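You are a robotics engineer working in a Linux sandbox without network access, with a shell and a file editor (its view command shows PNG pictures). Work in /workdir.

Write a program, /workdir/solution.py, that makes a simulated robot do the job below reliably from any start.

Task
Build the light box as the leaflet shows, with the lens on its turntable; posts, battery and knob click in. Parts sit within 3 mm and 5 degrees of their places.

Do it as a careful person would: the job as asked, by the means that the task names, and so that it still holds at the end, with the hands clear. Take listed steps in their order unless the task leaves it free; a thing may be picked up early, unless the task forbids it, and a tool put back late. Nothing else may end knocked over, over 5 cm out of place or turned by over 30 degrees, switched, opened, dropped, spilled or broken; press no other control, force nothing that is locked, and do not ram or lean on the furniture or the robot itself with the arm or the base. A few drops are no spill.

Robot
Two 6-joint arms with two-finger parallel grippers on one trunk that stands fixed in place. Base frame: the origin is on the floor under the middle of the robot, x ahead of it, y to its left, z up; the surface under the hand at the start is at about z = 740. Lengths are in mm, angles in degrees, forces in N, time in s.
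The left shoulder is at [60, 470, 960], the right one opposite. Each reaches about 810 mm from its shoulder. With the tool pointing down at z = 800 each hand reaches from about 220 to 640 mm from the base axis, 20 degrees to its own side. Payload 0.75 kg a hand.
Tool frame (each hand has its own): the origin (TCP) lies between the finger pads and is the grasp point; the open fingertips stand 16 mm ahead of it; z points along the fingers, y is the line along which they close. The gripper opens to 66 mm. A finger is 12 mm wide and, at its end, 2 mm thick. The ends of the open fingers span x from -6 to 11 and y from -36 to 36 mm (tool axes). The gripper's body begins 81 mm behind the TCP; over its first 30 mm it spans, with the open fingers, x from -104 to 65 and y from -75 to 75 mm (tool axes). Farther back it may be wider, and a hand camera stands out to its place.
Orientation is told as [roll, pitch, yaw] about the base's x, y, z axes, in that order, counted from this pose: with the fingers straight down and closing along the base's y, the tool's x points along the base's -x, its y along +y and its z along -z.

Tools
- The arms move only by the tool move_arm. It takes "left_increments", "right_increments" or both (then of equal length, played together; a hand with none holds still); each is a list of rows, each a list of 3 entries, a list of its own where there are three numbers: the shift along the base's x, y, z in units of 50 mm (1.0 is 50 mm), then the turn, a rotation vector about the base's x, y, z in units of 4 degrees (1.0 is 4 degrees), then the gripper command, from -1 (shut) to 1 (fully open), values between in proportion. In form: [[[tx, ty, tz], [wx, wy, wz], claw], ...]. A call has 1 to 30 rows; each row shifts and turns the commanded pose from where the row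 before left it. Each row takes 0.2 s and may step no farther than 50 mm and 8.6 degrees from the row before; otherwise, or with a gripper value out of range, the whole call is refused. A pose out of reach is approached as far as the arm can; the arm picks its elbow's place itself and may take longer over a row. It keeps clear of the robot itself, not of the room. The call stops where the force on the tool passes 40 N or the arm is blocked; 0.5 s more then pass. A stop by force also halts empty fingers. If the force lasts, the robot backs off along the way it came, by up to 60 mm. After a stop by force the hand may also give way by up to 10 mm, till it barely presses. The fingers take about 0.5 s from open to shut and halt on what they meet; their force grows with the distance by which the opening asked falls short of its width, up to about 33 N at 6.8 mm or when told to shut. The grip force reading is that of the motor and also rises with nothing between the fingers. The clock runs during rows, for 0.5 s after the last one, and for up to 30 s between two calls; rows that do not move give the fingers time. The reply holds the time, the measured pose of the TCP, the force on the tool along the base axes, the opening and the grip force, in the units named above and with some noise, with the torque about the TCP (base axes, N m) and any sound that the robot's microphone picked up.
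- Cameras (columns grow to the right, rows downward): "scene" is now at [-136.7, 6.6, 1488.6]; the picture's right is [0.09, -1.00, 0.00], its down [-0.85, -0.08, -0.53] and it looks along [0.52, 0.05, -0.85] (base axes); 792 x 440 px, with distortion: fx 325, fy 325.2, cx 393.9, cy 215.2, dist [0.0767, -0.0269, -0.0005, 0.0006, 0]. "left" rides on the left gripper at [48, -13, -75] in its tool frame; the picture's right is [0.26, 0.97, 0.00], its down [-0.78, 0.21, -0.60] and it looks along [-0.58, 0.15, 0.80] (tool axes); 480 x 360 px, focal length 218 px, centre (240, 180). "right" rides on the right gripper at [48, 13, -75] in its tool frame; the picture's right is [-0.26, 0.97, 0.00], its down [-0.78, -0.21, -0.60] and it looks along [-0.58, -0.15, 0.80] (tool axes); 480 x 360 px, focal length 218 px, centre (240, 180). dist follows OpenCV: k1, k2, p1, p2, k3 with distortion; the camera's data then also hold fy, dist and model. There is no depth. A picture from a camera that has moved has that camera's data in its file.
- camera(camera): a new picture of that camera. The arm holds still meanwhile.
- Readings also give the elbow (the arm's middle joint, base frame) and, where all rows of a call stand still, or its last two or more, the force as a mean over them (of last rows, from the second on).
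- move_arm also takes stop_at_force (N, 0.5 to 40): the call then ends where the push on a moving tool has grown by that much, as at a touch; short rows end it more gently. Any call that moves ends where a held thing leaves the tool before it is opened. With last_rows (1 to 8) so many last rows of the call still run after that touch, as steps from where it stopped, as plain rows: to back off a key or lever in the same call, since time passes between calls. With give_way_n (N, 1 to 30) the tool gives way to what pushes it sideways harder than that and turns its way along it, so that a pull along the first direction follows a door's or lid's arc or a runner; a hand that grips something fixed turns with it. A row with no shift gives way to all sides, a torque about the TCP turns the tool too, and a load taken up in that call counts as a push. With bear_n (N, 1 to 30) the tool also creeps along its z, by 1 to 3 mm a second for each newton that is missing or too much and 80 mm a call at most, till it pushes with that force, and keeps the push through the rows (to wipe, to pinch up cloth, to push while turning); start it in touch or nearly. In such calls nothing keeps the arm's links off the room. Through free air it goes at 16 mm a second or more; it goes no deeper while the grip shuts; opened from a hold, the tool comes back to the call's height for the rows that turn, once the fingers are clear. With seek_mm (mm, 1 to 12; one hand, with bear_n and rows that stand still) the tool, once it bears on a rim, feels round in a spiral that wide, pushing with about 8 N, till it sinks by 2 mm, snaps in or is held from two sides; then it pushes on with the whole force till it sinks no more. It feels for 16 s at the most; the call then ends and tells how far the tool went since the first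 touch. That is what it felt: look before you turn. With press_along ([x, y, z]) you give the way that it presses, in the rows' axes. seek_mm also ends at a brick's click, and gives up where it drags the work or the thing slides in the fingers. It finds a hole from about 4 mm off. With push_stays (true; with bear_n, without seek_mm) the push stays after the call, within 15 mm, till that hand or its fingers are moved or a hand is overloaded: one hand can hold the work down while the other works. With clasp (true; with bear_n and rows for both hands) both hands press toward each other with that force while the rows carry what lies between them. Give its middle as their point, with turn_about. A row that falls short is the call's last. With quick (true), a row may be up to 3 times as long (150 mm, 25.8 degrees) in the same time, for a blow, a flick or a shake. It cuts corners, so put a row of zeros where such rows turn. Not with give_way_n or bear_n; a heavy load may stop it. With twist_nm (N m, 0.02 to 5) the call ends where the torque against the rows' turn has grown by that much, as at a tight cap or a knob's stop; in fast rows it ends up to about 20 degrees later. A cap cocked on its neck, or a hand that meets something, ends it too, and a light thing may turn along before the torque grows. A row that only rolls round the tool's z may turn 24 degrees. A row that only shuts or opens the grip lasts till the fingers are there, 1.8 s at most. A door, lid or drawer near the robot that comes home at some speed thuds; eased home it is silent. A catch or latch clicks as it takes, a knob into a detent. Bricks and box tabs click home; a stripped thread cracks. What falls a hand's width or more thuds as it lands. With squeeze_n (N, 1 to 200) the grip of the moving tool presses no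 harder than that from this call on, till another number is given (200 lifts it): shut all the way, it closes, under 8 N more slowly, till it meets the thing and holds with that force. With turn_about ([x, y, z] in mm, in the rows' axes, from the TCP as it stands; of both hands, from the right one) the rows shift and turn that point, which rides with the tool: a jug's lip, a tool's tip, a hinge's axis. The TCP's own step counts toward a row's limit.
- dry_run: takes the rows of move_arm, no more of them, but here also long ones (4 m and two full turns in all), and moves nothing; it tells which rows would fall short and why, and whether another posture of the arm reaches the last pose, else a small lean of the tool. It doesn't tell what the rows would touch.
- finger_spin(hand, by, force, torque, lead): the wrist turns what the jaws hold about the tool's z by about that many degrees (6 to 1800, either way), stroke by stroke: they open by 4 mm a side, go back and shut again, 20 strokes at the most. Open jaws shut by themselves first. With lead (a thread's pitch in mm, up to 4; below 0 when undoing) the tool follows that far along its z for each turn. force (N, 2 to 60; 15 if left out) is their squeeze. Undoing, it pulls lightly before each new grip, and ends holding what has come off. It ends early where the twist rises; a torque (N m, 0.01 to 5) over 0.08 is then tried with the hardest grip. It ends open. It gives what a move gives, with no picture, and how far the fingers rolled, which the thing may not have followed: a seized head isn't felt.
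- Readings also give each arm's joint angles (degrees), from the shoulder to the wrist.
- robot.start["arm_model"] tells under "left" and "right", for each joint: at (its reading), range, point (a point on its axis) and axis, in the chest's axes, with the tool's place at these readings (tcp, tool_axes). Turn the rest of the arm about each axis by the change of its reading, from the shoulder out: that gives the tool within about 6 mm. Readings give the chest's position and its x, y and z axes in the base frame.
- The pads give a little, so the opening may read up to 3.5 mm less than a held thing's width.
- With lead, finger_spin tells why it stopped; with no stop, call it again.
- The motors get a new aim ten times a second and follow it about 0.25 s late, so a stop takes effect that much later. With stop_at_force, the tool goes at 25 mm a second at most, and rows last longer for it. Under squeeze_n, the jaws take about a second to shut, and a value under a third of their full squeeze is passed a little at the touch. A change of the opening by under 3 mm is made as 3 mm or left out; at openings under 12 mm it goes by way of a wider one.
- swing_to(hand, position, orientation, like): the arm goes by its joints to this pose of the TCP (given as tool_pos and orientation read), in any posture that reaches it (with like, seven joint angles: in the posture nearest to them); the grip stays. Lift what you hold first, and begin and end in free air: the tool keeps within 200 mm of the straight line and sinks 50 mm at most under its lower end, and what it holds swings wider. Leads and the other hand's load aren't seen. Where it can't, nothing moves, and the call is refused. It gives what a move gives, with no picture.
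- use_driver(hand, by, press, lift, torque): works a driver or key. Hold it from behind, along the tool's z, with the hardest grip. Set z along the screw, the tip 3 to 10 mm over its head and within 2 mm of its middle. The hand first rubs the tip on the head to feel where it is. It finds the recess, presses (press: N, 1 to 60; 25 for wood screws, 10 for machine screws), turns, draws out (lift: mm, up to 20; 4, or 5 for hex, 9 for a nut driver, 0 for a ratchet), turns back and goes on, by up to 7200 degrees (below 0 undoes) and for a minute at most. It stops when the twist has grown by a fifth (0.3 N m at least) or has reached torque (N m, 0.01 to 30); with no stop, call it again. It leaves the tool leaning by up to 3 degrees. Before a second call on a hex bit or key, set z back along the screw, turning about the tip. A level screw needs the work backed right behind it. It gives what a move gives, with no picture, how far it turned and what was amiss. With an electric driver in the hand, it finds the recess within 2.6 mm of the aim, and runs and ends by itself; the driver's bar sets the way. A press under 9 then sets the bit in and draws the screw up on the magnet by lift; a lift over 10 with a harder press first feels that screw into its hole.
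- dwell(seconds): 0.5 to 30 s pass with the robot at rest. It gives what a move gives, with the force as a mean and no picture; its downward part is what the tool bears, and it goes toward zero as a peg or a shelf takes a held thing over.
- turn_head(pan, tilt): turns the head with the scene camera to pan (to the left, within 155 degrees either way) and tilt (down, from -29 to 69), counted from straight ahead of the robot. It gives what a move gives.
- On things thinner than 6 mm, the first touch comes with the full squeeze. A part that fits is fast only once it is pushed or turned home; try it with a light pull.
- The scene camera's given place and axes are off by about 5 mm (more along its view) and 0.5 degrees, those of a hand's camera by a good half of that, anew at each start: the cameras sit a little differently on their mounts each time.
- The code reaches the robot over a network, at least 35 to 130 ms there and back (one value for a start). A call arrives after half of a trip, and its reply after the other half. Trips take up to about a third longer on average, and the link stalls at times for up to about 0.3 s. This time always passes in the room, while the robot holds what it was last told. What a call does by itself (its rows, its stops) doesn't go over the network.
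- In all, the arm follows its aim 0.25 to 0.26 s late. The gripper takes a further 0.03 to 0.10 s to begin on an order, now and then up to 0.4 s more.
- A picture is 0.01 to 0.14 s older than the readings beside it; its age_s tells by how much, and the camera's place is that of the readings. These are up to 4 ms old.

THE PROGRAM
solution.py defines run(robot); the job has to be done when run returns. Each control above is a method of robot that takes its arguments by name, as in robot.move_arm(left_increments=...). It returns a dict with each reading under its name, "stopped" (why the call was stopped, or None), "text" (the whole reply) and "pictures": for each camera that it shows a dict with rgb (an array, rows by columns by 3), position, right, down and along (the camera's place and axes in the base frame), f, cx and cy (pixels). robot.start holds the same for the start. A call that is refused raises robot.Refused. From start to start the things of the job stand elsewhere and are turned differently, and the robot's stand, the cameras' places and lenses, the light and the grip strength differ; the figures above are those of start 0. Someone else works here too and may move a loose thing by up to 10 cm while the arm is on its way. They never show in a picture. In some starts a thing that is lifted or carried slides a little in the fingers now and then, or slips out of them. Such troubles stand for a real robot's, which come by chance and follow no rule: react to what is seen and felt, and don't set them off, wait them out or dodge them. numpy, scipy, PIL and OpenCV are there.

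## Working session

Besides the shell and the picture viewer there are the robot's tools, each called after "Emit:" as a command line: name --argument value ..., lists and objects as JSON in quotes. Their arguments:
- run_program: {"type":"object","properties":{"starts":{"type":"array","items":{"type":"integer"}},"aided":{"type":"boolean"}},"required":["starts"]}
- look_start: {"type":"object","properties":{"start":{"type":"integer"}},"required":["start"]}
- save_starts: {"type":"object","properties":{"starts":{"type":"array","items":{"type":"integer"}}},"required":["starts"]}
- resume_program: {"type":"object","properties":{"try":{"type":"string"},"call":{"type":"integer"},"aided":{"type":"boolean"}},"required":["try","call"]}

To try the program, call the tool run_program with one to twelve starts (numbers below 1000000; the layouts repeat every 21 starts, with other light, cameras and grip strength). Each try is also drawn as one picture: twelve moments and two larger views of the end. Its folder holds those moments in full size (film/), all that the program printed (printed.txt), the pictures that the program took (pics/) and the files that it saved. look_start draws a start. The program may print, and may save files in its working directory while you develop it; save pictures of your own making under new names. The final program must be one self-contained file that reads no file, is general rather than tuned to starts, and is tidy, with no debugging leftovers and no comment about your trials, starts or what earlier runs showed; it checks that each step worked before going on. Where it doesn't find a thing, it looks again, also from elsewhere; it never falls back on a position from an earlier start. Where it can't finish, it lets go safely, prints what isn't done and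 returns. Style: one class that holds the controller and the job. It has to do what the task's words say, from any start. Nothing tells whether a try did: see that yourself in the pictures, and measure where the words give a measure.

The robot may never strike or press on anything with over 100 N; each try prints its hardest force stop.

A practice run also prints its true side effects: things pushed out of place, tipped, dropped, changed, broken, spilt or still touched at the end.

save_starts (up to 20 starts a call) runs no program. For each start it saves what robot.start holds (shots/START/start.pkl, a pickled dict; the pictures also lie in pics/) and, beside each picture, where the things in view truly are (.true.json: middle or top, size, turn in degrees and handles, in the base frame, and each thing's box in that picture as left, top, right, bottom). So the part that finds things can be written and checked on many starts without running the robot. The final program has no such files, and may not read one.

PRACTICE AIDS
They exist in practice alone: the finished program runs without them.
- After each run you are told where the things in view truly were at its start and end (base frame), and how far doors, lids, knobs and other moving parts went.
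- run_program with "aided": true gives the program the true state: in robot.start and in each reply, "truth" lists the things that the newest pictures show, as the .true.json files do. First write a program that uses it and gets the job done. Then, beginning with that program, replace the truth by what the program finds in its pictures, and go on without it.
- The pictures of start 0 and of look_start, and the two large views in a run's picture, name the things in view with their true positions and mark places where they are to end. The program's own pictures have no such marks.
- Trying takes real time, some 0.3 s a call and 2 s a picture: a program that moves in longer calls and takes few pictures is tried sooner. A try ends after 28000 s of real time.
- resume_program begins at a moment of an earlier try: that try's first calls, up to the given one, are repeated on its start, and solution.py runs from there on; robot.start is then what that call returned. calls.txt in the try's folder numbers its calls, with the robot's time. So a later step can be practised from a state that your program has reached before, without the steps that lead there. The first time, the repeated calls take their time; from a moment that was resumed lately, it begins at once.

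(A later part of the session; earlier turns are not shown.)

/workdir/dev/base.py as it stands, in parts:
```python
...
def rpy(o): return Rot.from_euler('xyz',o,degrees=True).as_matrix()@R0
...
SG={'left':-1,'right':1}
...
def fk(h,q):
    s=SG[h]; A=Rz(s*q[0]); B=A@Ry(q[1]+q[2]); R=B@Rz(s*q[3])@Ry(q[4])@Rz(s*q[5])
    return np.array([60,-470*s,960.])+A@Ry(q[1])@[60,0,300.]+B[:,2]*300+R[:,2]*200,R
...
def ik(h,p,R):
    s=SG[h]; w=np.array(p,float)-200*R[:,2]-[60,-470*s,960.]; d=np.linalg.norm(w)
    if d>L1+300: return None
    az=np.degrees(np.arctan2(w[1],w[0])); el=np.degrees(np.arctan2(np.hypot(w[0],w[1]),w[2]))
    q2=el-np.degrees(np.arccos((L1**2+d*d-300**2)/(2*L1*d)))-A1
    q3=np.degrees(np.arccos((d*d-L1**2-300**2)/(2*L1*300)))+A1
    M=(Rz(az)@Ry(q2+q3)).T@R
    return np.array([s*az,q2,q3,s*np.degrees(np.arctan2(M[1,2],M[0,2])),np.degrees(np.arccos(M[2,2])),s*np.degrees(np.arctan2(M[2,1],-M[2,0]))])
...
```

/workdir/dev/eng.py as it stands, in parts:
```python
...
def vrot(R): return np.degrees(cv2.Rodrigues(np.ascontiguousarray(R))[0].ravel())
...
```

```bash
cd /workdir; cat dev/eng.py dev/core0.py; cat dev/e3.py; cat dev/ortho.py dev/dump.py sheet.py tab.py
```

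```text
import numpy as np, cv2
from types import SimpleNamespace as NS
EYE=np.eye(4)
def rotv(w): return cv2.Rodrigues(np.radians(np.asarray(w,float)))[0]
def vrot(R): return np.degrees(cv2.Rodrigues(np.ascontiguousarray(R))[0].ravel())
def pose(p=(0,0,0),R=np.eye(3)):
    T=np.eye(4); T[:3,:3]=R; T[:3,3]=p; return T
def twist(x): return pose(x[:3],rotv(x[3:6]))
def inv(T): return pose(-T[:3,:3].T@T[:3,3],T[:3,:3].T)
def put(T,P): return np.asarray(P,float)@T[:3,:3].T+T[:3,3]
def unit(v): v=np.asarray(v,float); return v/np.maximum(np.linalg.norm(v,axis=-1,keepdims=True),1e-9)
# an edge row: point(3) tangent(3) normalA(3) normalB(3) polarity(1; +1 = face A brighter than what lies across the edge)
def line(a,b,A,B,pol=0,step=4.,n=None,trim=0.):
    a,b=np.array(a,float),np.array(b,float); L=np.linalg.norm(b-a); d=(b-a)/L
    n=n or max(2,int(round((L-2*trim)/step))); t=trim+(np.arange(n)+.5)/n*(L-2*trim)
    return np.hstack([a+t[:,None]*d,np.tile(np.r_[d,A,B,pol],(n,1))])
def rect(x0,x1,y0,y1,z,pol=0,hole=False,**k):
    c=[(x0,y0,z),(x1,y0,z),(x1,y1,z),(x0,y1,z)]; N=np.array([(0,-1,0),(1,0,0),(0,1,0),(-1,0,0)])*(-1 if hole else 1)
    return np.vstack([line(c[i],c[(i+1)%4],(0,0,1),N[i],pol,**k) for i in range(4)])
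def project(v,C):
    z=np.maximum(C[...,2],1.); x,y=C[...,0]/z,C[...,1]/z
    if v.dist is not None:
        k1,k2,p1,p2,k3=v.dist; r=x*x+y*y; g=1+r*(k1+r*(k2+r*k3))
        x,y=x*g+2*p1*x*y+p2*(r+2*x*x),y*g+p1*(r+2*y*y)+2*p2*x*y
    return np.stack([v.f*x+v.cx,v.fy*y+v.cy],-1)
def view(pic,off=-0.5):
    img=cv2.GaussianBlur(pic['rgb'].astype(np.float32),(0,0),0.6)
    T=pose(pic['position'],np.array([pic['right'],pic['down'],pic['along']]).T); u,_,w=np.linalg.svd(T[:3,:3]); T[:3,:3]=u@w
    return NS(rgb=pic['rgb'],img=img,T=T,f=pic['f'],fy=pic.get('fy',pic['f']),cx=pic['cx']+off,cy=pic['cy']+off,dist=pic.get('dist'),free=np.ones(img.shape[:2],bool))
def sample(img,uv):
    s=uv.shape[:-1]; m=uv.reshape(s[0],-1,2).astype(np.float32)
    return cv2.remap(img,m,None,cv2.INTER_LINEAR,borderMode=cv2.BORDER_REPLICATE).reshape(*s,-1)
def visible(v,T,E):
    """edge rows that face the camera and lie in the free part of the picture, with pixel and normal (toward face A)"""
    C=put(T,E[:,:3]); eye=inv(T)[:3,3]-E[:,:3]; e=unit(eye)
    ok=((np.sum(e*E[:,6:9],1)>0.05)|(np.sum(e*E[:,9:12],1)>0.05))&(C[:,2]>15)
    uv=project(v,C); H,W=v.free.shape
    ok&=(uv[:,0]>3)&(uv[:,0]<W-4)&(uv[:,1]>3)&(uv[:,1]<H-4)
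    ok[ok]=v.free[np.round(uv[ok,1]).astype(int),np.round(uv[ok,0]).astype(int)]
    E,uv=E[ok],uv[ok]
    t=unit(project(v,put(T,E[:,:3]+.2*E[:,3:6]))-uv); n=np.stack([-t[:,1],t[:,0]],1)
    inn=project(v,put(T,E[:,:3]-.2*E[:,9:12]))-uv
    n*=np.where(np.sum(n*inn,1)<0,-1,1)[:,None]
    return E,uv,n
def seek(v,uv,n,pol,reach,floor=2.):
    s=np.arange(-reach-1,reach+1.01,.5); t=np.stack([n[:,1],-n[:,0]],1)
    g=uv[:,None,None]+s[None,:,None,None]*n[:,None,None]+np.array([-1.,0,1])[None,None,:,None]*t[:,None,None]
    prof=sample(v.img,g).mean(2); d=prof[:,2:]-prof[:,:-2]; s=s[1:-1]
    G=np.where(pol[:,None]==0,np.sqrt((d*d).mean(2)),pol[:,None]*d.mean(2))
    peak=(G[:,1:-1]>=G[:,:-2])&(G[:,1:-1]>G[:,2:])&(G[:,1:-1]>floor)
    sc=np.where(peak,np.sqrt(np.maximum(G[:,1:-1],0))*np.exp(-.5*(s[1:-1]/(.8*reach))**2),0)
    k=sc.argmax(1); i=np.arange(len(k)); a,b,c=G[i,k],G[i,k+1],G[i,k+2]
    off=s[k+1]+.25*(a-c)/np.minimum(a-2*b+c,-1e-6)
    ok=sc[i,k]>0
    return np.where(ok,off,0),np.where(ok,b,0)
def fit(terms,x,sigma,reaches=(6,4,3,2,2),mean=None):
    x=np.array(x,float); mean=x.copy() if mean is None else mean; W0=np.diag(1/np.asarray(sigma,float)**2)
    for reach in reaches:
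        H=W0.copy(); g=W0@(mean-x); stats=[]; obs=[]
        for v,E,f in terms:
            T=f(x); E,uv,n=visible(v,T,E)
            if len(E)==0: stats.append((0,0,0)); continue
            off,G=seek(v,uv,n,E[:,12],reach)
            J=np.zeros((len(E),len(x)))
            for k in range(len(x)):
                d=np.zeros(len(x)); d[k]=.01; T2=f(x+d)
                if np.abs(T2-T).max()>0: J[:,k]=np.sum((project(v,put(T2,E[:,:3]))-uv)*n,1)/.01
            obs.append((J,off,np.minimum(G/10,1)))
            stats.append((len(E),np.mean((G>0)&(abs(off)<1)),np.sqrt(np.mean(off[G>0]**2)) if (G>0).any() else 9))
        if not obs: break
        J,r,w0=[np.concatenate(a) for a in zip(*obs)]; dx=np.zeros(len(x))
        for c in (reach*.6,reach*.4,reach*.25,reach*.25):
            w=w0/(1+((r-J@dx)/c)**2)**2/.7**2
            Hs=H+J.T@(J*w[:,None]); dx=np.linalg.solve(Hs,g+J.T@(w*r))
        x+=dx
    return x,stats,np.linalg.inv(Hs) if obs else None
def sweep(v,E,T,span=8,step=1.,blur=2.5):
    """best turn of the camera for edge rows E at T (camera<-body)"""
    E,uv,n=visible(v,T,E); C=put(T,E[:,:3])
    g=cv2.GaussianBlur(v.img.mean(2),(0,0),blur); gr=np.dstack([cv2.Sobel(g,-1,1,0),cv2.Sobel(g,-1,0,1)])/8*v.free[...,None]
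    a=np.arange(-span,span+.01,step); W=np.array([(x,y,z) for x in a for y in a for z in a[::2]])
    from scipy.spatial.transform import Rotation
    Rs=Rotation.from_rotvec(np.radians(W)).as_matrix()
    q=project(v,np.einsum('kij,nj->kni',Rs,C)); d=np.sum(sample(gr,q)*n,2); d=np.where(E[:,12]==0,abs(d),d*E[:,12])
    sc=np.clip(d,-2,6).mean(1); k=sc.argmax()
    return pose(R=Rs[k])@T,sc[k]
def draw(v,items,sc=2):
    im=cv2.resize(v.rgb[...,::-1],None,fx=sc,fy=sc,interpolation=cv2.INTER_CUBIC)
    for i,(E,T) in enumerate(items):
        _,uv,_=visible(v,T,E)
        for u in uv: cv2.circle(im,tuple(np.round((u*sc+(sc-1)/2)*8).astype(int)),5,[(0,0,255),(0,255,0),(255,0,255),(255,255,0)][i%4],-1,cv2.LINE_AA,3)
    return im
from scipy.optimize import least_squares
def deck_edges(a=110,b=95,c=6.3): return np.vstack([rect(-a,a,-a,a,0,1,step=6)]+[rect(x-c,x+c,y-c,y+c,0,1,True,n=3,trim=1.5) for x in(-b,b) for y in(-b,b)])
def Q(r,h): return np.array(r[h+'_joint angles'])[[0,1,3,4,5,6]]
class C(B):
    def __init__(s,robot,D):
        B.__init__(s,robot); s.TD=pose([*D,768]); s.x={h:np.zeros(12) for h in SG}; s.obs={h:[] for h in SG}
        s.M={h:inv(pose(*s.pose(h)))@view(robot.start['pictures'][h]).T for h in SG}
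        for h in SG: s.cmd[h]=[s.cmd[h][0]+[0,0,4],R0]
    def err(s,h,q,x): return pose(*fk(h,q+x[:6]))@inv(pose(*fk(h,q)))
    def cam(s,h,q,T,x): return s.err(h,q,x)@T@inv(s.M[h])@twist(x[6:12])@s.M[h]
    def true(s,h): return s.err(h,Q(s.last,h),s.x[h])@pose(*s.pose(h))
    def toread(s,h,T):
        q=ik(h,T[:3,3],T[:3,:3])
        if q is None: print('UNREACHABLE',T[:3,3]); return None
        return pose(*fk(h,q-s.x[h][:6]))
    def to(s,h,p,R,settle=0,joint=False,**k):
        T=s.toread(h,pose(p,R))
        if T is None: return
        if joint:
            q0=ik(h,*s.cmd[h]); q1=ik(h,T[:3,3],T[:3,:3]); P=[fk(h,q0+(q1-q0)*t) for t in np.linspace(0,1,201)]; rows=[]; a=P[0]
            for i,c in enumerate(P):
                d=c[0]-a[0]; w=vrot(c[1]@a[1].T)
                if np.linalg.norm(d)>30 or np.linalg.norm(w)>6.5 or i==200: rows.append([list(d/50),list(w/4),s.claw[h]]); a=c
            for i in range(0,len(rows),30):
                s.last=s.r.move_arm(**{h+'_increments':rows[i:i+30]})
                if s.last['stopped']: print('STOP',s.last['stopped'])
            s.cmd[h]=[T[:3,3],T[:3,:3]]
            s.log.append(dict(kind='move',tag='j',h=h,cmd=s.cmd[h],r=s.last))
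        else: s.go(h,T[:3,3],T[:3,:3],**k)
        for _ in range(settle):
            e=p-s.true(h)[:3,3]; s.go(h,s.cmd[h][0]+e,s.cmd[h][1],still=1)
    def calib(s,h):
        sg=SG[h]
        for az,tilt,dist in ((0,20,330),(80,-5,330),(45,30,270),(20,-5,300),(85,25,330)):
            R=tool(sg*az,tilt); p=s.TD[:3,3]-dist*(R@np.array([-0.35,-0.15*sg,0.92]))-R@[48,13*sg,-75]
            if p[1]>s.TD[1,3]+60: p[2]=max(p[2],975)
            if ik(h,p,R) is None: continue
            s.go(h,p,R,still=1); v=view(s.shot(h,'cal')['pictures'][h]); q=Q(s.last,h)
            v.free=cv2.dilate((v.img.mean(2)<45).astype(np.uint8),np.ones((7,7)))==0
            v.free[:175]=True
            T,sc=sweep(v,deck_edges()[::2],inv(s.cam(h,q,v.T,s.x[h]))@s.TD)
            x,st,cov=fit([(v,deck_edges(),lambda x:T@twist(x))],np.zeros(6),[20,20,20,5,5,5],(8,6,4,3,2,2))
            s.obs[h].append((q,v.T,T@twist(x),np.linalg.cholesky(np.linalg.inv(cov)).T))
            def res(x):
                r=[x[:6]/[1,1,1,3,3,5],x[6:9]/3,x[9:]/.3]
                for q,Tc,T,L in s.obs[h]:
                    D=inv(T)@inv(s.cam(h,q,Tc,x))@s.TD; r.append(L@np.r_[D[:3,3],vrot(D[:3,:3])])
                return np.concatenate(r)
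            o=least_squares(res,s.x[h]); s.x[h]=o.x; print('cal',h,st,np.round(o.x,2),o.cost)
    def pic(s,c,tag):
        s.shot(c,tag); e=s.log[-1]; v=view(e['pic'])
        e['T']=s.cam(c,Q(s.last,c),v.T,s.x[c]) if c in SG else v.T
        e['hands']={h:s.true(h) for h in SG}; e['x']=dict(s.x); e['TD']=s.TD
    def aim(s,h,target,az,tilt,dist,tag,u=(-0.35,-0.15,0.92)):
        sg=SG[h]; R=tool(az,tilt); p=np.array(target)-dist*(R@(np.array(u)*[1,sg,1]))-R@[48,13*sg,-75]
        s.to(h,p,R,still=1); s.pic(h,tag)
    def grip(s,h,c): s.go(h,*s.cmd[h],claw=c,still=1)
import sys
def run(robot):
    sys.stdout=open('out.txt','w')
    try: run2(robot)
    finally: sys.stdout.flush(); sys.stdout=sys.__stdout__
def run2(robot):
    b=C(robot,(440,-15)); part=int(round(robot.start['pictures']['scene']['f']*10))
    mode=0 if abs(robot.start['pictures']['scene']['f']-325.0)<.05 else 1
    home={h:np.array([300,-400*SG[h],1050.]) for h in SG}
    try:
        b.go('left',home['left'],R0); b.calib('right'); b.go('right',home['right'],R0); b.calib('left'); b.go('left',home['left'],R0)
        robot.turn_head(pan=0,tilt=45); b.pic('scene','all')
        if mode==0:
            for h in SG:
                b.to(h,[420,-200*SG[h],1100],tool(0,60))
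                for g in (1,.5,0,-.4,-.7,-1):
                    b.grip(h,g); b.pic(h,'fing')
                b.grip(h,1); b.to(h,home[h],R0)
            # gripper shape
            b.to('right',[400,-200,1000],tool(90,55))
            for az,tilt,g in ((0,0,1),(-90,0,1),(90,0,1),(-90,0,-1),(0,0,-1)):
                b.to('left',[400,90,1030],tool(az,tilt),joint=True); b.grip('left',g); b.pic('right','gripper'); b.pic('scene','gripper')
            b.to('left',[400,60,1060],tool(-90,70),joint=True); b.pic('right','gripper'); b.pic('scene','gripper')
            b.to('left',home['left'],R0,joint=True); b.grip('left',1); b.to('right',[400,-200,950],tool(45,10))
            for tg,az,tilt,d,tag in [((440,-150,768),45,-10,150,'console'),((440,-150,768),100,15,150,'console'),((410,-150,768),0,10,130,'console'),((440,-15,768),50,25,125,'pin'),((345,-110,768),30,0,120,'hole'),
                    ((420,-245,760),70,-5,135,'rail'),((420,-245,760),0,15,135,'rail'),((450,-245,760),90,25,140,'rail'),((420,-350,760),90,20,135,'bar'),((316,-245,760),20,20,135,'turn'),((316,-373,770),0,20,160,'lens'),((592,-127,757),20,25,140,'knob')]:
                b.aim('right',tg,az,tilt,d,tag)
            b.to('right',home['right'],R0)
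            for tg,az,tilt,d,tag in [((335,330,905),-10,0,130,'post'),((335,330,905),-45,30,130,'post'),((335,270,830),0,40,170,'post')]:
                b.aim('left',tg,az,tilt,d,tag)
        else:
            show=np.array([400,-20,1030.])
            def present(h,R,tag,rolls=(0,)):
                o='left' if h=='right' else 'right'
                b.to(h,show,R,joint=True); b.pic(h,tag)
                for az,tilt,d in ((90,50,165),(45,60,165),(75,80,150)):
                    b.aim(o,show+(0,0,-60*(tag=='post')),SG[o]*az,tilt,d,tag)
                b.to(o,home[o],R0,joint=True)
            for h,p,R,w,tag,Rs in [('right',(316,-245,773),tool(40,10),1,'turn',tool(90,60)),('right',(316,-373,785),tool(20,10),1,'lens',tool(90,60)),('right',(592,-127,768),tool(30,25),.3,'knob',tool(90,60)),
                                ('right',(500,-220,767),tool(0,10),.2,'rail',tool(90,60)),('right',(500,-325,767),tool(0,10),.3,'bar',tool(90,60)),
                                ('left',(602,124,771),tool(0,35),1,'batt',tool(-70,45)),('left',(335,330,890),tool(0,30),.3,'post',tool(-45,40)),('left',(480,305,885),tool(0,20),-.3,'panel',tool(-20,20))]:
                p=np.array(p,float); up=np.array([0,0,1.])
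                if tag=='batt': continue
                b.to(h,[p[0]-30,p[1],1000],R,claw=w); b.to(h,p+up*45,R,still=1,settle=1); b.pic(h,tag+'pre'); b.to(h,p,R,step=12,still=1,settle=2); b.pic(h,tag+'at'); b.grip(h,-1); b.grip(h,-1); b.pic(h,tag+'shut'); c=b.cmd[h]
                b.to(h,p+up*50,R,step=10); b.to(h,[p[0]-20,p[1],1090 if h=='left' else 1000],R); b.pic(h,tag+'up')
                present(h,Rs,tag) if tag!='panel' else b.pic('scene',tag)
                b.to(h,[p[0]-20,p[1],1090 if h=='left' else 1000],R,joint=True); b.to(h,p+up*50,R,settle=1); b.to(h,p+up*12,R,step=12,settle=2); b.go(h,b.cmd[h][0]-up*13,b.cmd[h][1],step=4,still=1); b.grip(h,w); b.to(h,p+up*60,R); b.to(h,home[h],R0)
    finally: b.save()
import sys; sys.path.insert(0,'/workdir/dev')
from base import *
from eng import *
np.set_printoptions(precision=2,suppress=True,linewidth=200)
def shots(run): return [e for e in pickle.load(open(f'runs/{run}/log.pkl','rb')) if e['kind']=='shot']
def ortho(e,Tp,xr,yr,ppm=3,grid=10,gamma=.6,label=''):
    v=view(e['pic']); xs=np.arange(xr[0],xr[1],1/ppm); ys=np.arange(yr[1],yr[0],-1/ppm); X,Y=np.meshgrid(xs,ys)
    uv=project(v,put(inv(e['T'])@Tp,np.dstack([X,Y,0*X]))).astype(np.float32)
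    im=cv2.remap(v.rgb[...,::-1],uv,None,cv2.INTER_CUBIC); im=(255*(im/255.)**gamma).astype(np.uint8); o=im.copy()
    for x in range(int(np.ceil(xr[0]/grid))*grid,int(xr[1]),grid):
        u=int(round((x-xr[0])*ppm)); cv2.line(o,(u,0),(u,9999),(0,0,255) if x%(5*grid)==0 else (255,200,0),1)
    for y in range(int(np.ceil(yr[0]/grid))*grid,int(yr[1]),grid):
        u=int(round((yr[1]-y)*ppm)); cv2.line(o,(0,u),(9999,u),(0,0,255) if y%(5*grid)==0 else (255,200,0),1)
    im=cv2.addWeighted(im,.7,o,.3,0)
    for x in range(int(np.ceil(xr[0]/grid/5))*grid*5,int(xr[1]),grid*5): cv2.putText(im,str(x),(int((x-xr[0])*ppm)+2,12),0,.45,(0,0,255),1)
    for y in range(int(np.ceil(yr[0]/grid/5))*grid*5,int(yr[1]),grid*5): cv2.putText(im,str(y),(2,int((yr[1]-y)*ppm)-2),0,.45,(0,0,255),1)
    cv2.putText(im,label,(40,30),0,.5,(0,160,0),2)
    return im
def tile(ims,cols,out):
    H=max(i.shape[0] for i in ims); W=max(i.shape[1] for i in ims)
    ims=[cv2.copyMakeBorder(i,0,H-i.shape[0]+4,0,W-i.shape[1]+4,0) for i in ims]
    while len(ims)%cols: ims.append(ims[0]*0)
    cv2.imwrite(out,np.vstack([np.hstack(ims[i:i+cols]) for i in range(0,len(ims),cols)]))
XZ=pose(R=np.array([[1,0,0],[0,0,-1.],[0,1,0]])); YZ=pose(R=np.array([[0,0,1.],[1,0,0],[0,1,0]]))
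import sys,pickle,cv2,numpy as np
# dump.py run out scale cols tagprefix[,..] [first:last]
L=[e for e in pickle.load(open(f'runs/{sys.argv[1]}/log.pkl','rb')) if e['kind']=='shot']
sc=float(sys.argv[3]); cols=int(sys.argv[4]); tags=tuple(sys.argv[5].split(','))
S=[(i,e) for i,e in enumerate(L) if e['tag'].startswith(tags)]
if len(sys.argv)>6: S=eval('S[%s]'%sys.argv[6])
ims=[]
for i,e in S:
    im=e['pic']['rgb'][...,::-1]
    im=im[::-1,::-1] if e['h']!='scene' else im[:360,156:636]
    im=(255*(im/255.)**0.7).astype(np.uint8)
    im=cv2.resize(im,None,fx=sc,fy=sc,interpolation=cv2.INTER_CUBIC); cv2.putText(im,f"{i} {e['h']} {e['tag']}",(4,16),0,.55,(0,255,255),1); ims.append(im)
while len(ims)%cols: ims.append(ims[0]*0)
cv2.imwrite(sys.argv[2],np.vstack([np.hstack(ims[i:i+cols]) for i in range(0,len(ims),cols)]))
import sys,cv2,numpy as np,os
# sheet.py out scale cols [-r] files
a=sys.argv[1:]; out=a[0]; sc=float(a[1]); cols=int(a[2]); a=a[3:]
rot=False
if a[0]=='-r': rot=True; a=a[1:]
ims=[]
for f in a:
    im=cv2.imread(f)
    if rot: im=im[::-1,::-1].copy()
    im=cv2.resize(im,None,fx=sc,fy=sc,interpolation=cv2.INTER_CUBIC if sc>1 else cv2.INTER_AREA)
    cv2.putText(im,os.path.basename(f)[:-4],(4,16),0,0.55,(0,255,255),1); ims.append(im)
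H=max(i.shape[0] for i in ims); W=max(i.shape[1] for i in ims)
ims=[cv2.copyMakeBorder(i,0,H-i.shape[0],0,W-i.shape[1],0) for i in ims]
while len(ims)%cols: ims.append(ims[0]*0)
cv2.imwrite(out,np.vstack([np.hstack(ims[i:i+cols]) for i in range(0,len(ims),cols)]))
import json,pickle,sys
for s in map(int,sys.argv[1:]):
    th={}
    for c in ['scene','left','right']:
        try: d=json.load(open(f'shots/{s}/pics/000_{c}.true.json'))
        except Exception: continue
        for t in d['things']:
            th[(t['name'],tuple(t['centre']))]=t
    pan=[t for t in th.values() if t['name']=='backdrop panel'][0]
    dx,dy=pan['centre'][0]-60,pan['centre'][1]-200
    o='%d deck %d,%d y%d |'%(s,dx,dy,pan['yaw'])
    for k in sorted(th):
        t=th[k]; n=t['name']
        x,y=t['centre'][0]-dx,t['centre'][1]-dy
        if n=='light box deck' and x==0 and abs(y+22.5)<1: continue
        if n=='grooved post' and x==-105 and t['yaw']==-90: continue
        if 'panel' in n and x==60 and t['yaw']==0: continue
        o+=' %s(%d,%d,y%d%s)'%(n.split()[-1][:4],x,y,t['yaw'],',T%d'%t['tilt'] if t['tilt'] not in (0,90) else '')
    print(o)
```

View /workdir/start0/pics/000_scene.png

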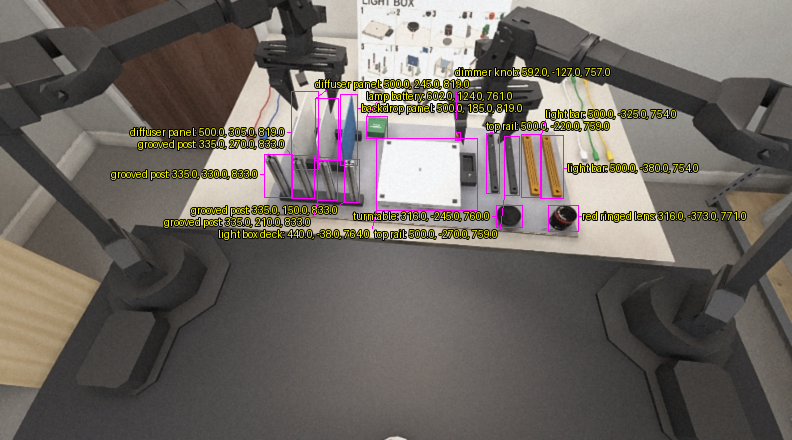

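```bash
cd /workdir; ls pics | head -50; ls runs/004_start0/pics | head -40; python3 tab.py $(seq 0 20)
```

```text
a.png
b.png
c.png
sheet0.png
sheet1.png
000_left.json
000_left.png
000_right.json
000_right.png
000_scene.json
000_scene.png
005_scene.json
005_scene.png
007_right.json
007_right.png
010_right.json
010_right.png
012_right.json
012_right.png
014_right.json
014_right.png
016_right.json
016_right.png
018_right.json
018_right.png
021_right.json
021_right.png
025_right.json
025_right.png
027_right.json
027_right.png
029_right.json
029_right.png
032_right.json
032_right.png
035_left.json
035_left.png
038_left.json
038_left.png
040_left.json
040_left.png
042_left.json
042_left.png
0 deck 440,-15 y0 | knob(152,-112,y3) batt(162,139,y178) bar(60,-365,y0) bar(60,-310,y0) lens(-124,-358,y-4) rail(60,-255,y-90) rail(60,-205,y-90) turn(-124,-230,y-123)
1 deck 490,-15 y0 | knob(123,164,y41) batt(181,-150,y55) bar(39,-415,y13,T9) bar(60,-310,y0) lens(-135,-331,y-68) rail(60,-255,y-90) rail(60,-205,y-90) turn(-177,-107,y-176,T14)
2 deck 490,-65 y0 | knob(155,113,y-162) batt(154,17,y-18) bar(60,-365,y0) bar(74,-324,y179) lens(-125,-318,y-2) rail(60,-255,y-90) rail(60,-205,y-90) turn(-170,-205,y-148,T20)
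3 deck 490,-115 y0 | knob(180,-112,y-121) batt(173,-39,y-6) bar(60,-365,y0) bar(100,-293,y-179) lens(-122,-330,y69) rail(60,-255,y-90) rail(60,-205,y-90) turn(-176,9,y-110,T15)
4 deck 490,35 y0 | batt(151,1,y-170) bar(32,-311,y179) bar(120,-389,y-177) boar(20,0,y-90) lens(-94,-385,y37) rail(60,-205,y-90) rail(66,-242,y93) turn(-175,-149,y103,T15)
5 deck 440,35 y0 | knob(149,-16,y-51) batt(168,-118,y-110) bar(60,-310,y0) bar(78,-388,y19) lens(-125,-391,y-56) rail(60,-255,y-90) rail(60,-205,y-90) turn(-143,-266,y139)
6 deck 490,-115 y0 | knob(184,35,y26) batt(64,150,y82) bar(60,-365,y0) bar(109,-319,y-3) lens(-132,-311,y2) rail(60,-255,y-90) rail(60,-205,y-90) turn(-166,-230,y-148,T26)
7 deck 540,-15 y0 | knob(164,166,y-156) batt(154,-144,y137) bar(60,-365,y0) bar(60,-310,y0) lens(-130,-346,y75) rail(60,-205,y-90) rail(76,-255,y99) turn(-137,-248,y62)
8 deck 440,-115 y0 | knob(193,224,y-116) batt(145,-40,y-106) bar(60,-310,y0) bar(72,-368,y-1) boar(20,0,y-90) lens(-96,-364,y72) rail(60,-255,y-90) rail(60,-205,y-90) turn(-138,-218,y-37)
9 deck 490,-65 y0 | knob(179,256,y117) batt(77,155,y178) bar(-4,-415,y-33) bar(60,-310,y0) lens(-105,-285,y0) rail(60,-255,y-90) rail(60,-205,y-90) turn(-177,-143,y-89,T14)
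10 deck 540,-65 y0 | batt(169,-103,y-156) bar(60,-365,y0) bar(60,-310,y0) boar(20,0,y-90) lens(-93,-276,y150) rail(60,-255,y-90) rail(60,-205,y-90) turn(-139,-376,y155)
11 deck 490,-65 y0 | knob(217,-237,y-64) batt(155,-64,y6) bar(60,-365,y0) bar(60,-310,y0) lens(-105,-300,y-90) rail(60,-255,y-90) rail(60,-205,y-90) turn(-167,-180,y173,T23)
12 deck 440,-115 y0 | knob(190,-134,y-101) batt(180,-30,y-108) bar(60,-365,y0) bar(60,-310,y0) lens(-108,-378,y-64) rail(60,-205,y-90) rail(65,-421,y96) turn(-151,-219,y-42)
13 deck 490,-65 y0 | knob(70,154,y-167) batt(164,102,y-87) bar(-79,-396,y7) bar(60,-310,y0) lens(-105,-300,y-90) rail(60,-255,y-90) rail(60,-205,y-90) turn(-169,-151,y-98,T20)
14 deck 540,-15 y0 | knob(83,137,y-112) batt(150,105,y173) bar(60,-365,y0) bar(60,-310,y0) lens(-105,-300,y-90) rail(60,-205,y-90) rail(87,-263,y-84) turn(-176,-8,y64,T15)
15 deck 490,-65 y0 | knob(135,146,y-180) batt(168,-131,y122) bar(60,-365,y0) bar(60,-310,y0) lens(-109,-387,y173) rail(60,-255,y-90) rail(60,-205,y-90) turn(-173,-42,y-163,T17)
16 deck 540,-15 y0 | knob(147,107,y-148) batt(157,-117,y90) bar(60,-310,y0) bar(102,-387,y-23) lens(-123,-310,y118) rail(60,-255,y-90) rail(60,-205,y-90) turn(-178,-56,y-167,T14)
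17 deck 440,-165 y0 | knob(104,153,y-97) batt(154,-111,y13) bar(-77,-394,y172) bar(60,-310,y0) lens(-105,-300,y-90) rail(60,-255,y-90) rail(60,-205,y-90) turn(-105,-215,y-90)
18 deck 440,-15 y0 | knob(140,-6,y165) batt(166,140,y-107) bar(60,-310,y0) bar(111,-361,y-2) lens(-109,-371,y41) rail(60,-255,y-90) rail(60,-205,y-90) turn(-153,-267,y-45)
19 deck 540,-65 y0 | batt(163,-147,y156) bar(60,-365,y0) bar(60,-310,y0) boar(20,0,y-90) lens(-91,-395,y-1) rail(60,-255,y-90) rail(60,-205,y-90) turn(-172,-259,y86,T17)
20 deck 490,-165 y0 | knob(211,-228,y42,T26) batt(138,128,y-154) bar(60,-365,y0) bar(60,-310,y0) lens(-95,-373,y-149) rail(60,-255,y-90) rail(147,-119,y-180) turn(-170,-133,y131,T19)
```

```bash
cd /workdir; python3 dev/dump.py 006_start0 pics/a.png 1.0 4 console,pin,hole,rail,bar,turn,lens,knob,post; cat shots/0/pics/000_scene.true.json | head -60
```

```text
{"time_s": 0.0, "things": [{"name": "backdrop panel", "centre": [500.0, 185.0, 819.0], "size": [178.0, 3.0, 137.0], "yaw": 0.0, "tilt": 0, "foot_top_z": [751.0, 888.0], "box": [340, 94, 357, 165]}, {"name": "diffuser panel", "centre": [500.0, 245.0, 819.0], "size": [178.0, 3.0, 137.0], "yaw": 0.0, "tilt": 0, "foot_top_z": [751.0, 888.0], "box": [315, 98, 338, 160]}, {"name": "diffuser panel", "centre": [500.0, 305.0, 819.0], "size": [178.0, 3.0, 137.0], "yaw": 0.0, "tilt": 0, "foot_top_z": [751.0, 888.0], "box": [291, 91, 318, 169]}, {"name": "turntable", "centre": [316.0, -245.0, 760.0], "size": [58.0, 58.0, 24.0], "yaw": -123.0, "tilt": 0, "foot_top_z": [748.0, 772.0], "box": [496, 205, 522, 227]}, {"name": "red ringed lens", "centre": [316.0, -373.0, 771.0], "size": [49.0, 49.0, 46.0], "yaw": -4.0, "tilt": 0, "foot_top_z": [748.0, 794.0], "box": [548, 205, 578, 231]}, {"name": "top rail", "centre": [500.0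, -220.0, 759.0], "size": [18.0, 212.0, 23.0], "yaw": -90.0, "tilt": 0, "foot_top_z": [748.0, 771.0], "box": [486, 133, 499, 193]}, {"name": "light bar", "centre": [500.0, -325.0, 754.0], "size": [214.0, 22.0, 13.0], "yaw": 0.0, "tilt": 0, "foot_top_z": [748.0, 761.0], "box": [521, 134, 541, 197]}, {"name": "top rail", "centre": [500.0, -270.0, 759.0], "size": [18.0, 212.0, 23.0], "yaw": -90.0, "tilt": 0, "foot_top_z": [748.0, 771.0], "box": [504, 136, 519, 195]}, {"name": "light bar", "centre": [500.0, -380.0, 754.0], "size": [214.0, 22.0, 13.0], "yaw": 0.0, "tilt": 0, "foot_top_z": [748.0, 761.0], "box": [540, 135, 563, 198]}, {"name": "grooved post", "centre": [335.0, 150.0, 833.0], "size": [20.0, 20.0, 167.0], "yaw": -90.0, "tilt": 0, "foot_top_z": [750.0, 917.0], "box": [344, 159, 359, 202]}, {"name": "grooved post", "centre": [335.0, 210.0, 833.0], "size": [20.0, 20.0, 167.0], "yaw": -90.0, "tilt": 0, "foot_top_z": [750.0, 917.0], "box": [317, 157, 337, 200]}, {"name": "grooved post", "centre": [335.0, 270.0, 833.0], "size": [20.0, 20.0, 167.0], "yaw": -90.0, "tilt": 0, "foot_top_z": [750.0, 917.0], "box": [291, 155, 314, 198]}, {"name": "grooved post", "centre": [335.0, 330.0, 833.0], "size": [20.0, 20.0, 167.0], "yaw": -90.0, "tilt": 0, "foot_top_z": [750.0, 917.0], "box": [264, 154, 292, 197]}, {"name": "lamp battery", "centre": [602.0, 124.0, 761.0], "size": [26.0, 56.0, 64.0], "yaw": 178.0, "tilt": 90, "foot_top_z": [748.0, 774.0], "box": [366, 116, 387, 138]}, {"name": "dimmer knob", "centre": [592.0, -127.0, 757.0], "size": [22.0, 22.0, 18.0], "yaw": 3.0, "tilt": 0, "foot_top_z": [748.0, 766.0], "box": [455, 132, 460, 140]}, {"name": "light box deck", "centre": [440.0, -38.0, 764.0], "size": [265.0, 220.0, 33.0], "yaw": -90.0, "tilt": 0, "foot_top_z": [748.0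, 781.0], "box": [376, 138, 477, 210]}]}
```

View /workdir/pics/a.png

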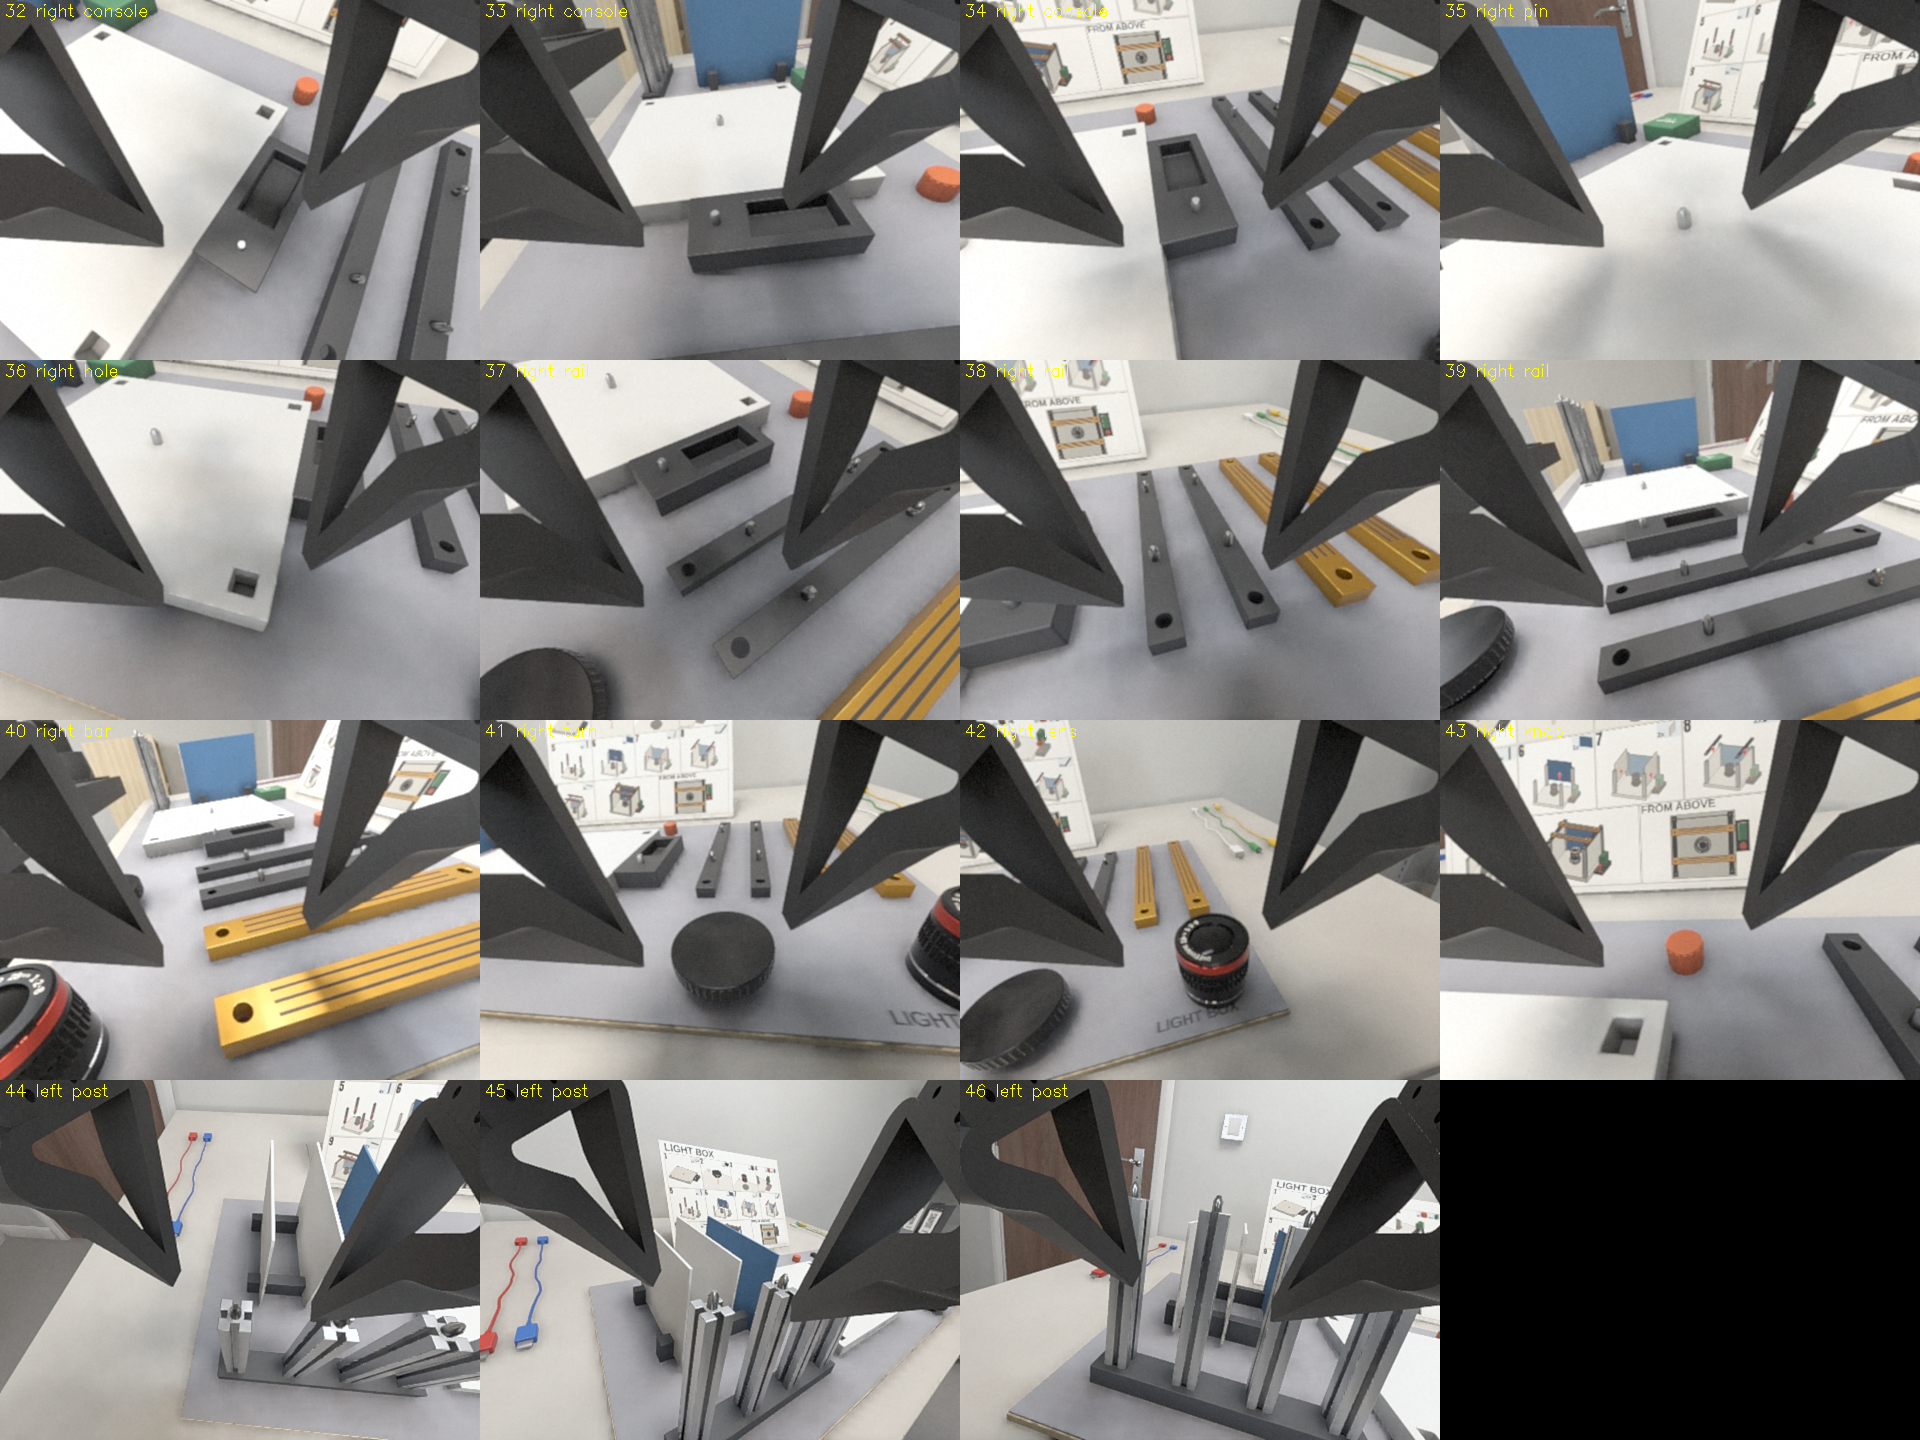

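```bash
cd /workdir; cat > dev/an5.py <<'E'
import sys; sys.path.insert(0,'/workdir/dev')
from base import *
from eng import *
np.set_printoptions(precision=3,suppress=True,linewidth=200)
def jac(h,q):
    p,R=fk(h,q); J=np.zeros((6,6))
    for k in range(6):
        d=np.zeros(6); d[k]=.01; p2,R2=fk(h,q+d); J[:3,k]=(p2-p)/np.radians(.01)/1000; J[3:,k]=vrot(R2@R.T)/.01
    return J
for run in ['005_start0','005_start2','005_start8','006_start0']:
  L=[e for e in pickle.load(open(f'runs/{run}/log.pkl','rb')) if e['kind']=='move']
  for h in SG:
    X=[];Y=[];Qs=[];P=[]
    for e in L:
        if e['h']!=h: continue
        r=e['r']; q=ik(h,r[h+'_tool_pos'],rpy(r[h+'_orientation'])); qc=ik(h,*e['cmd'])
        if q is None or qc is None or abs(q-qc).max()>3: continue
        tau=jac(h,q).T@np.r_[r[h+'_contact_force'],r[h+'_torque']]
        X.append(qc-q); Y.append(tau); Qs.append(q); P.append(fk(h,q)[0])
    X=np.array(X);Y=np.array(Y);Qs=np.array(Qs)
    o=[]
    for k in range(6):
        A=np.c_[X[:,k],np.ones(len(X))]; c=np.linalg.lstsq(A,Y[:,k],rcond=None)[0]; o.append((c[0],-c[1]/c[0],np.std(Y[:,k]-A@c),np.std(X[:,k]),*np.percentile(X[:,k],[5,95])))
    print(run,h,len(X)); print(np.array(o).T)
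print(L[5]['r']['text'])
E
python3 dev/an5.py; cat dev/e2.py
```

```text
005_start0 left 97
[[-0.305  0.088 -1.642  0.05   1.015  0.003]
 [ 0.423 -4.347  0.139 -1.347 -0.113  0.737]
 [ 0.32   0.653  1.235  0.099  0.956  0.027]
 [ 0.187  0.642  0.667  0.409  0.413  0.417]
 [ 0.013 -1.496 -1.118 -1.446 -0.588  0.416]
 [ 0.644  0.518  0.964  0.002  0.605  1.704]]
005_start0 right 96
[[-0.334 -0.006 -1.454  0.078  0.624  0.013]
 [ 0.128 30.279 -0.02  -1.114  0.025  0.362]
 [ 0.36   0.569  1.092  0.094  0.855  0.025]
 [ 0.189  0.696  0.609  0.386  0.578  0.394]
 [ 0.007 -1.556 -1.044 -1.305 -1.397 -0.032]
 [ 0.536  0.501  0.96  -0.005  0.819  1.206]]
005_start2 left 95
[[ -0.238   0.01   -1.473  -0.012   0.448   0.003]
 [  0.602 -29.632  -0.449  -0.286  -0.056  -0.015]
 [  0.304   0.595   1.166   0.086   0.931   0.024]
 [  0.169   0.617   0.609   0.307   0.471   0.406]
 [  0.074  -0.995  -1.44   -1.514  -0.801   0.291]
 [  0.596   0.748   0.288  -0.488   0.854   1.598]]
005_start2 right 96
[[ -0.003   0.015  -2.219   0.039   1.131   0.015]
 [-27.954 -15.492  -0.3    -0.404   0.093   0.188]
 [  0.329   0.607   1.011   0.095   0.9     0.026]
 [  0.204   0.649   0.529   0.379   0.368   0.287]
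 [ -0.211  -1.356  -1.167  -1.021  -0.618  -0.153]
 [  0.481   0.467   0.429   0.431   0.544   0.677]]
005_start8 left 97
[[-0.658  0.057 -1.297  0.011  0.537  0.008]
 [ 0.246 -5.492  0.246 -2.223 -0.275  1.378]
 [ 0.298  0.618  1.201  0.089  0.91   0.024]
 [ 0.165  0.637  0.585  0.369  0.455  0.466]
 [-0.043 -1.284 -0.434 -1.648 -1.46   0.102]
 [ 0.455  0.473  1.347 -0.436  0.087  1.661]]
005_start8 right 96
[[ -0.234   0.015  -2.302   0.017   1.174   0.011]
 [ -0.154 -12.362  -0.82   -0.592   0.624  -0.259]
 [  0.287   0.558   0.761   0.095   0.674   0.023]
 [  0.196   0.615   0.526   0.394   0.421   0.291]
 [ -0.211  -1.294  -1.505  -0.945  -0.228  -0.372]
 [  0.338   0.405  -0.114   0.401   1.152   0.538]]
006_start0 left 30
[[-0.237 -0.246 -1.479 -0.15   0.182  0.045]
 [-0.538  0.516 -0.124  0.705 -2.063  0.027]
 [ 0.396  0.525  1.076  0.143  0.935  0.023]
 [ 0.135  0.511  0.534  0.366  0.314  0.273]
 [-0.203 -1.137 -1.108 -0.667 -0.774 -0.208]
 [ 0.13   0.363  0.234  0.228  0.197  0.572]]
006_start0 right 28
[[ 0.038 -0.138 -0.885 -0.093  0.3    0.009]
 [ 0.824  0.694  0.481  0.502 -1.048  0.217]
 [ 0.385  0.274  1.005  0.131  0.802  0.029]
 [ 0.191  0.65   0.639  0.605  0.551  0.759]
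 [-0.062 -1.616 -0.645 -1.213 -1.501 -0.656]
 [ 0.456  0.179  1.095  0.617  0.212  1.509]]
t: 16.2
left_tool_pos: [300.3, 400.6, 1048.4]
left_orientation: [0.2, 0.7, -0.2]
left_contact_force: [1.5, -0.7, 0.9]
left_torque: [-0.03, -0.03, 0.03]
left_finger_gap: 66.0
left_grip_force: 0.1
left_joint angles: [16.1, -20.0, 0.0, 112.7, 0.0, 88.1, 15.8]
left_elbow: [15.0, 483.1, 1262.0]
right_tool_pos: [299.5, -397.7, 1044.9]
right_orientation: [-0.1, 1.2, 0.7]
right_contact_force: [1.6, 0.4, -2.7]
right_torque: [0.08, -0.08, -0.02]
right_finger_gap: 66.0
right_grip_force: 0.1
right_joint angles: [16.6, -19.6, 0.0, 113.1, 0.3, 87.8, 15.8]
right_elbow: [17.0, -483.0, 1262.8]
right joints allow a turn about the tool's z of: [160.0, -190.0]
chest position: [-0.1, 0.1, 959.9]
chest axes: [[1.0, 0.0, 0.0], [0.0, 1.0, 0.0], [0.0, 0.0, 1.0]]
head pan, tilt: [5.4, 58.2]
def run(robot):
    b=B(robot); t0=time.time()
    b.go('left',[300,420,1050],rpy([0,0,0]))
    r=robot.dry_run(right_increments=[[[0,0,0],[0,0,0],1]]); print(r)
    r=robot.dry_run(right_increments=[[[10,0,0],[0,0,0],1]]); print(r)
    D=np.array([b.r.start['truth'][0]['centre'][0]-60,b.r.start['truth'][0]['centre'][1]-200,768.]) if isinstance(b.r.start['truth'],list) else None
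    print(D, b.r.start['truth'][0])
    rng=np.random.default_rng(1)
    for h in ('right','left'):
        s=SG[h]; n=0
        while n<22:
            az=s*rng.uniform(-10,90); tilt=rng.uniform(-10,30); R=tool(az,tilt)
            dist=rng.uniform(260,380)
            cam=D+[0,0,0]-dist*(R@np.array([-0.35,-0.15*s,0.92]))
            p=cam-R@[48,13*s,-75]
            q=ik(h,p,R)
            if q is None or q[2]<30 or p[2]<900 or (p[2]<975 and p[1]>D[1]+60) or p[0]<200: continue
            b.go(h,p,R,still=2,tag='cal'); b.shot(h,'cal'); n+=1
        print('real',time.time()-t0)
        p=np.array([480,-130*s,1000.]); R=tool(30*s,30)
        b.go(h,p,R,still=2,tag='fr')
        for ax in range(3):
            for d in [2]*6+[-2]*12+[2]*6:
                p=p+d*np.eye(3)[ax]; b.go(h,p,R,still=2,tag='fr')
        print('real',time.time()-t0)
        for k in range(4):
            r=robot.dwell(seconds=2); print(r[h+'_tool_pos'],r[h+'_orientation'],r[h+'_contact_force'])
        b.go(h,[300,-420*s,1050],rpy([0,0,0]))
    b.save()
```

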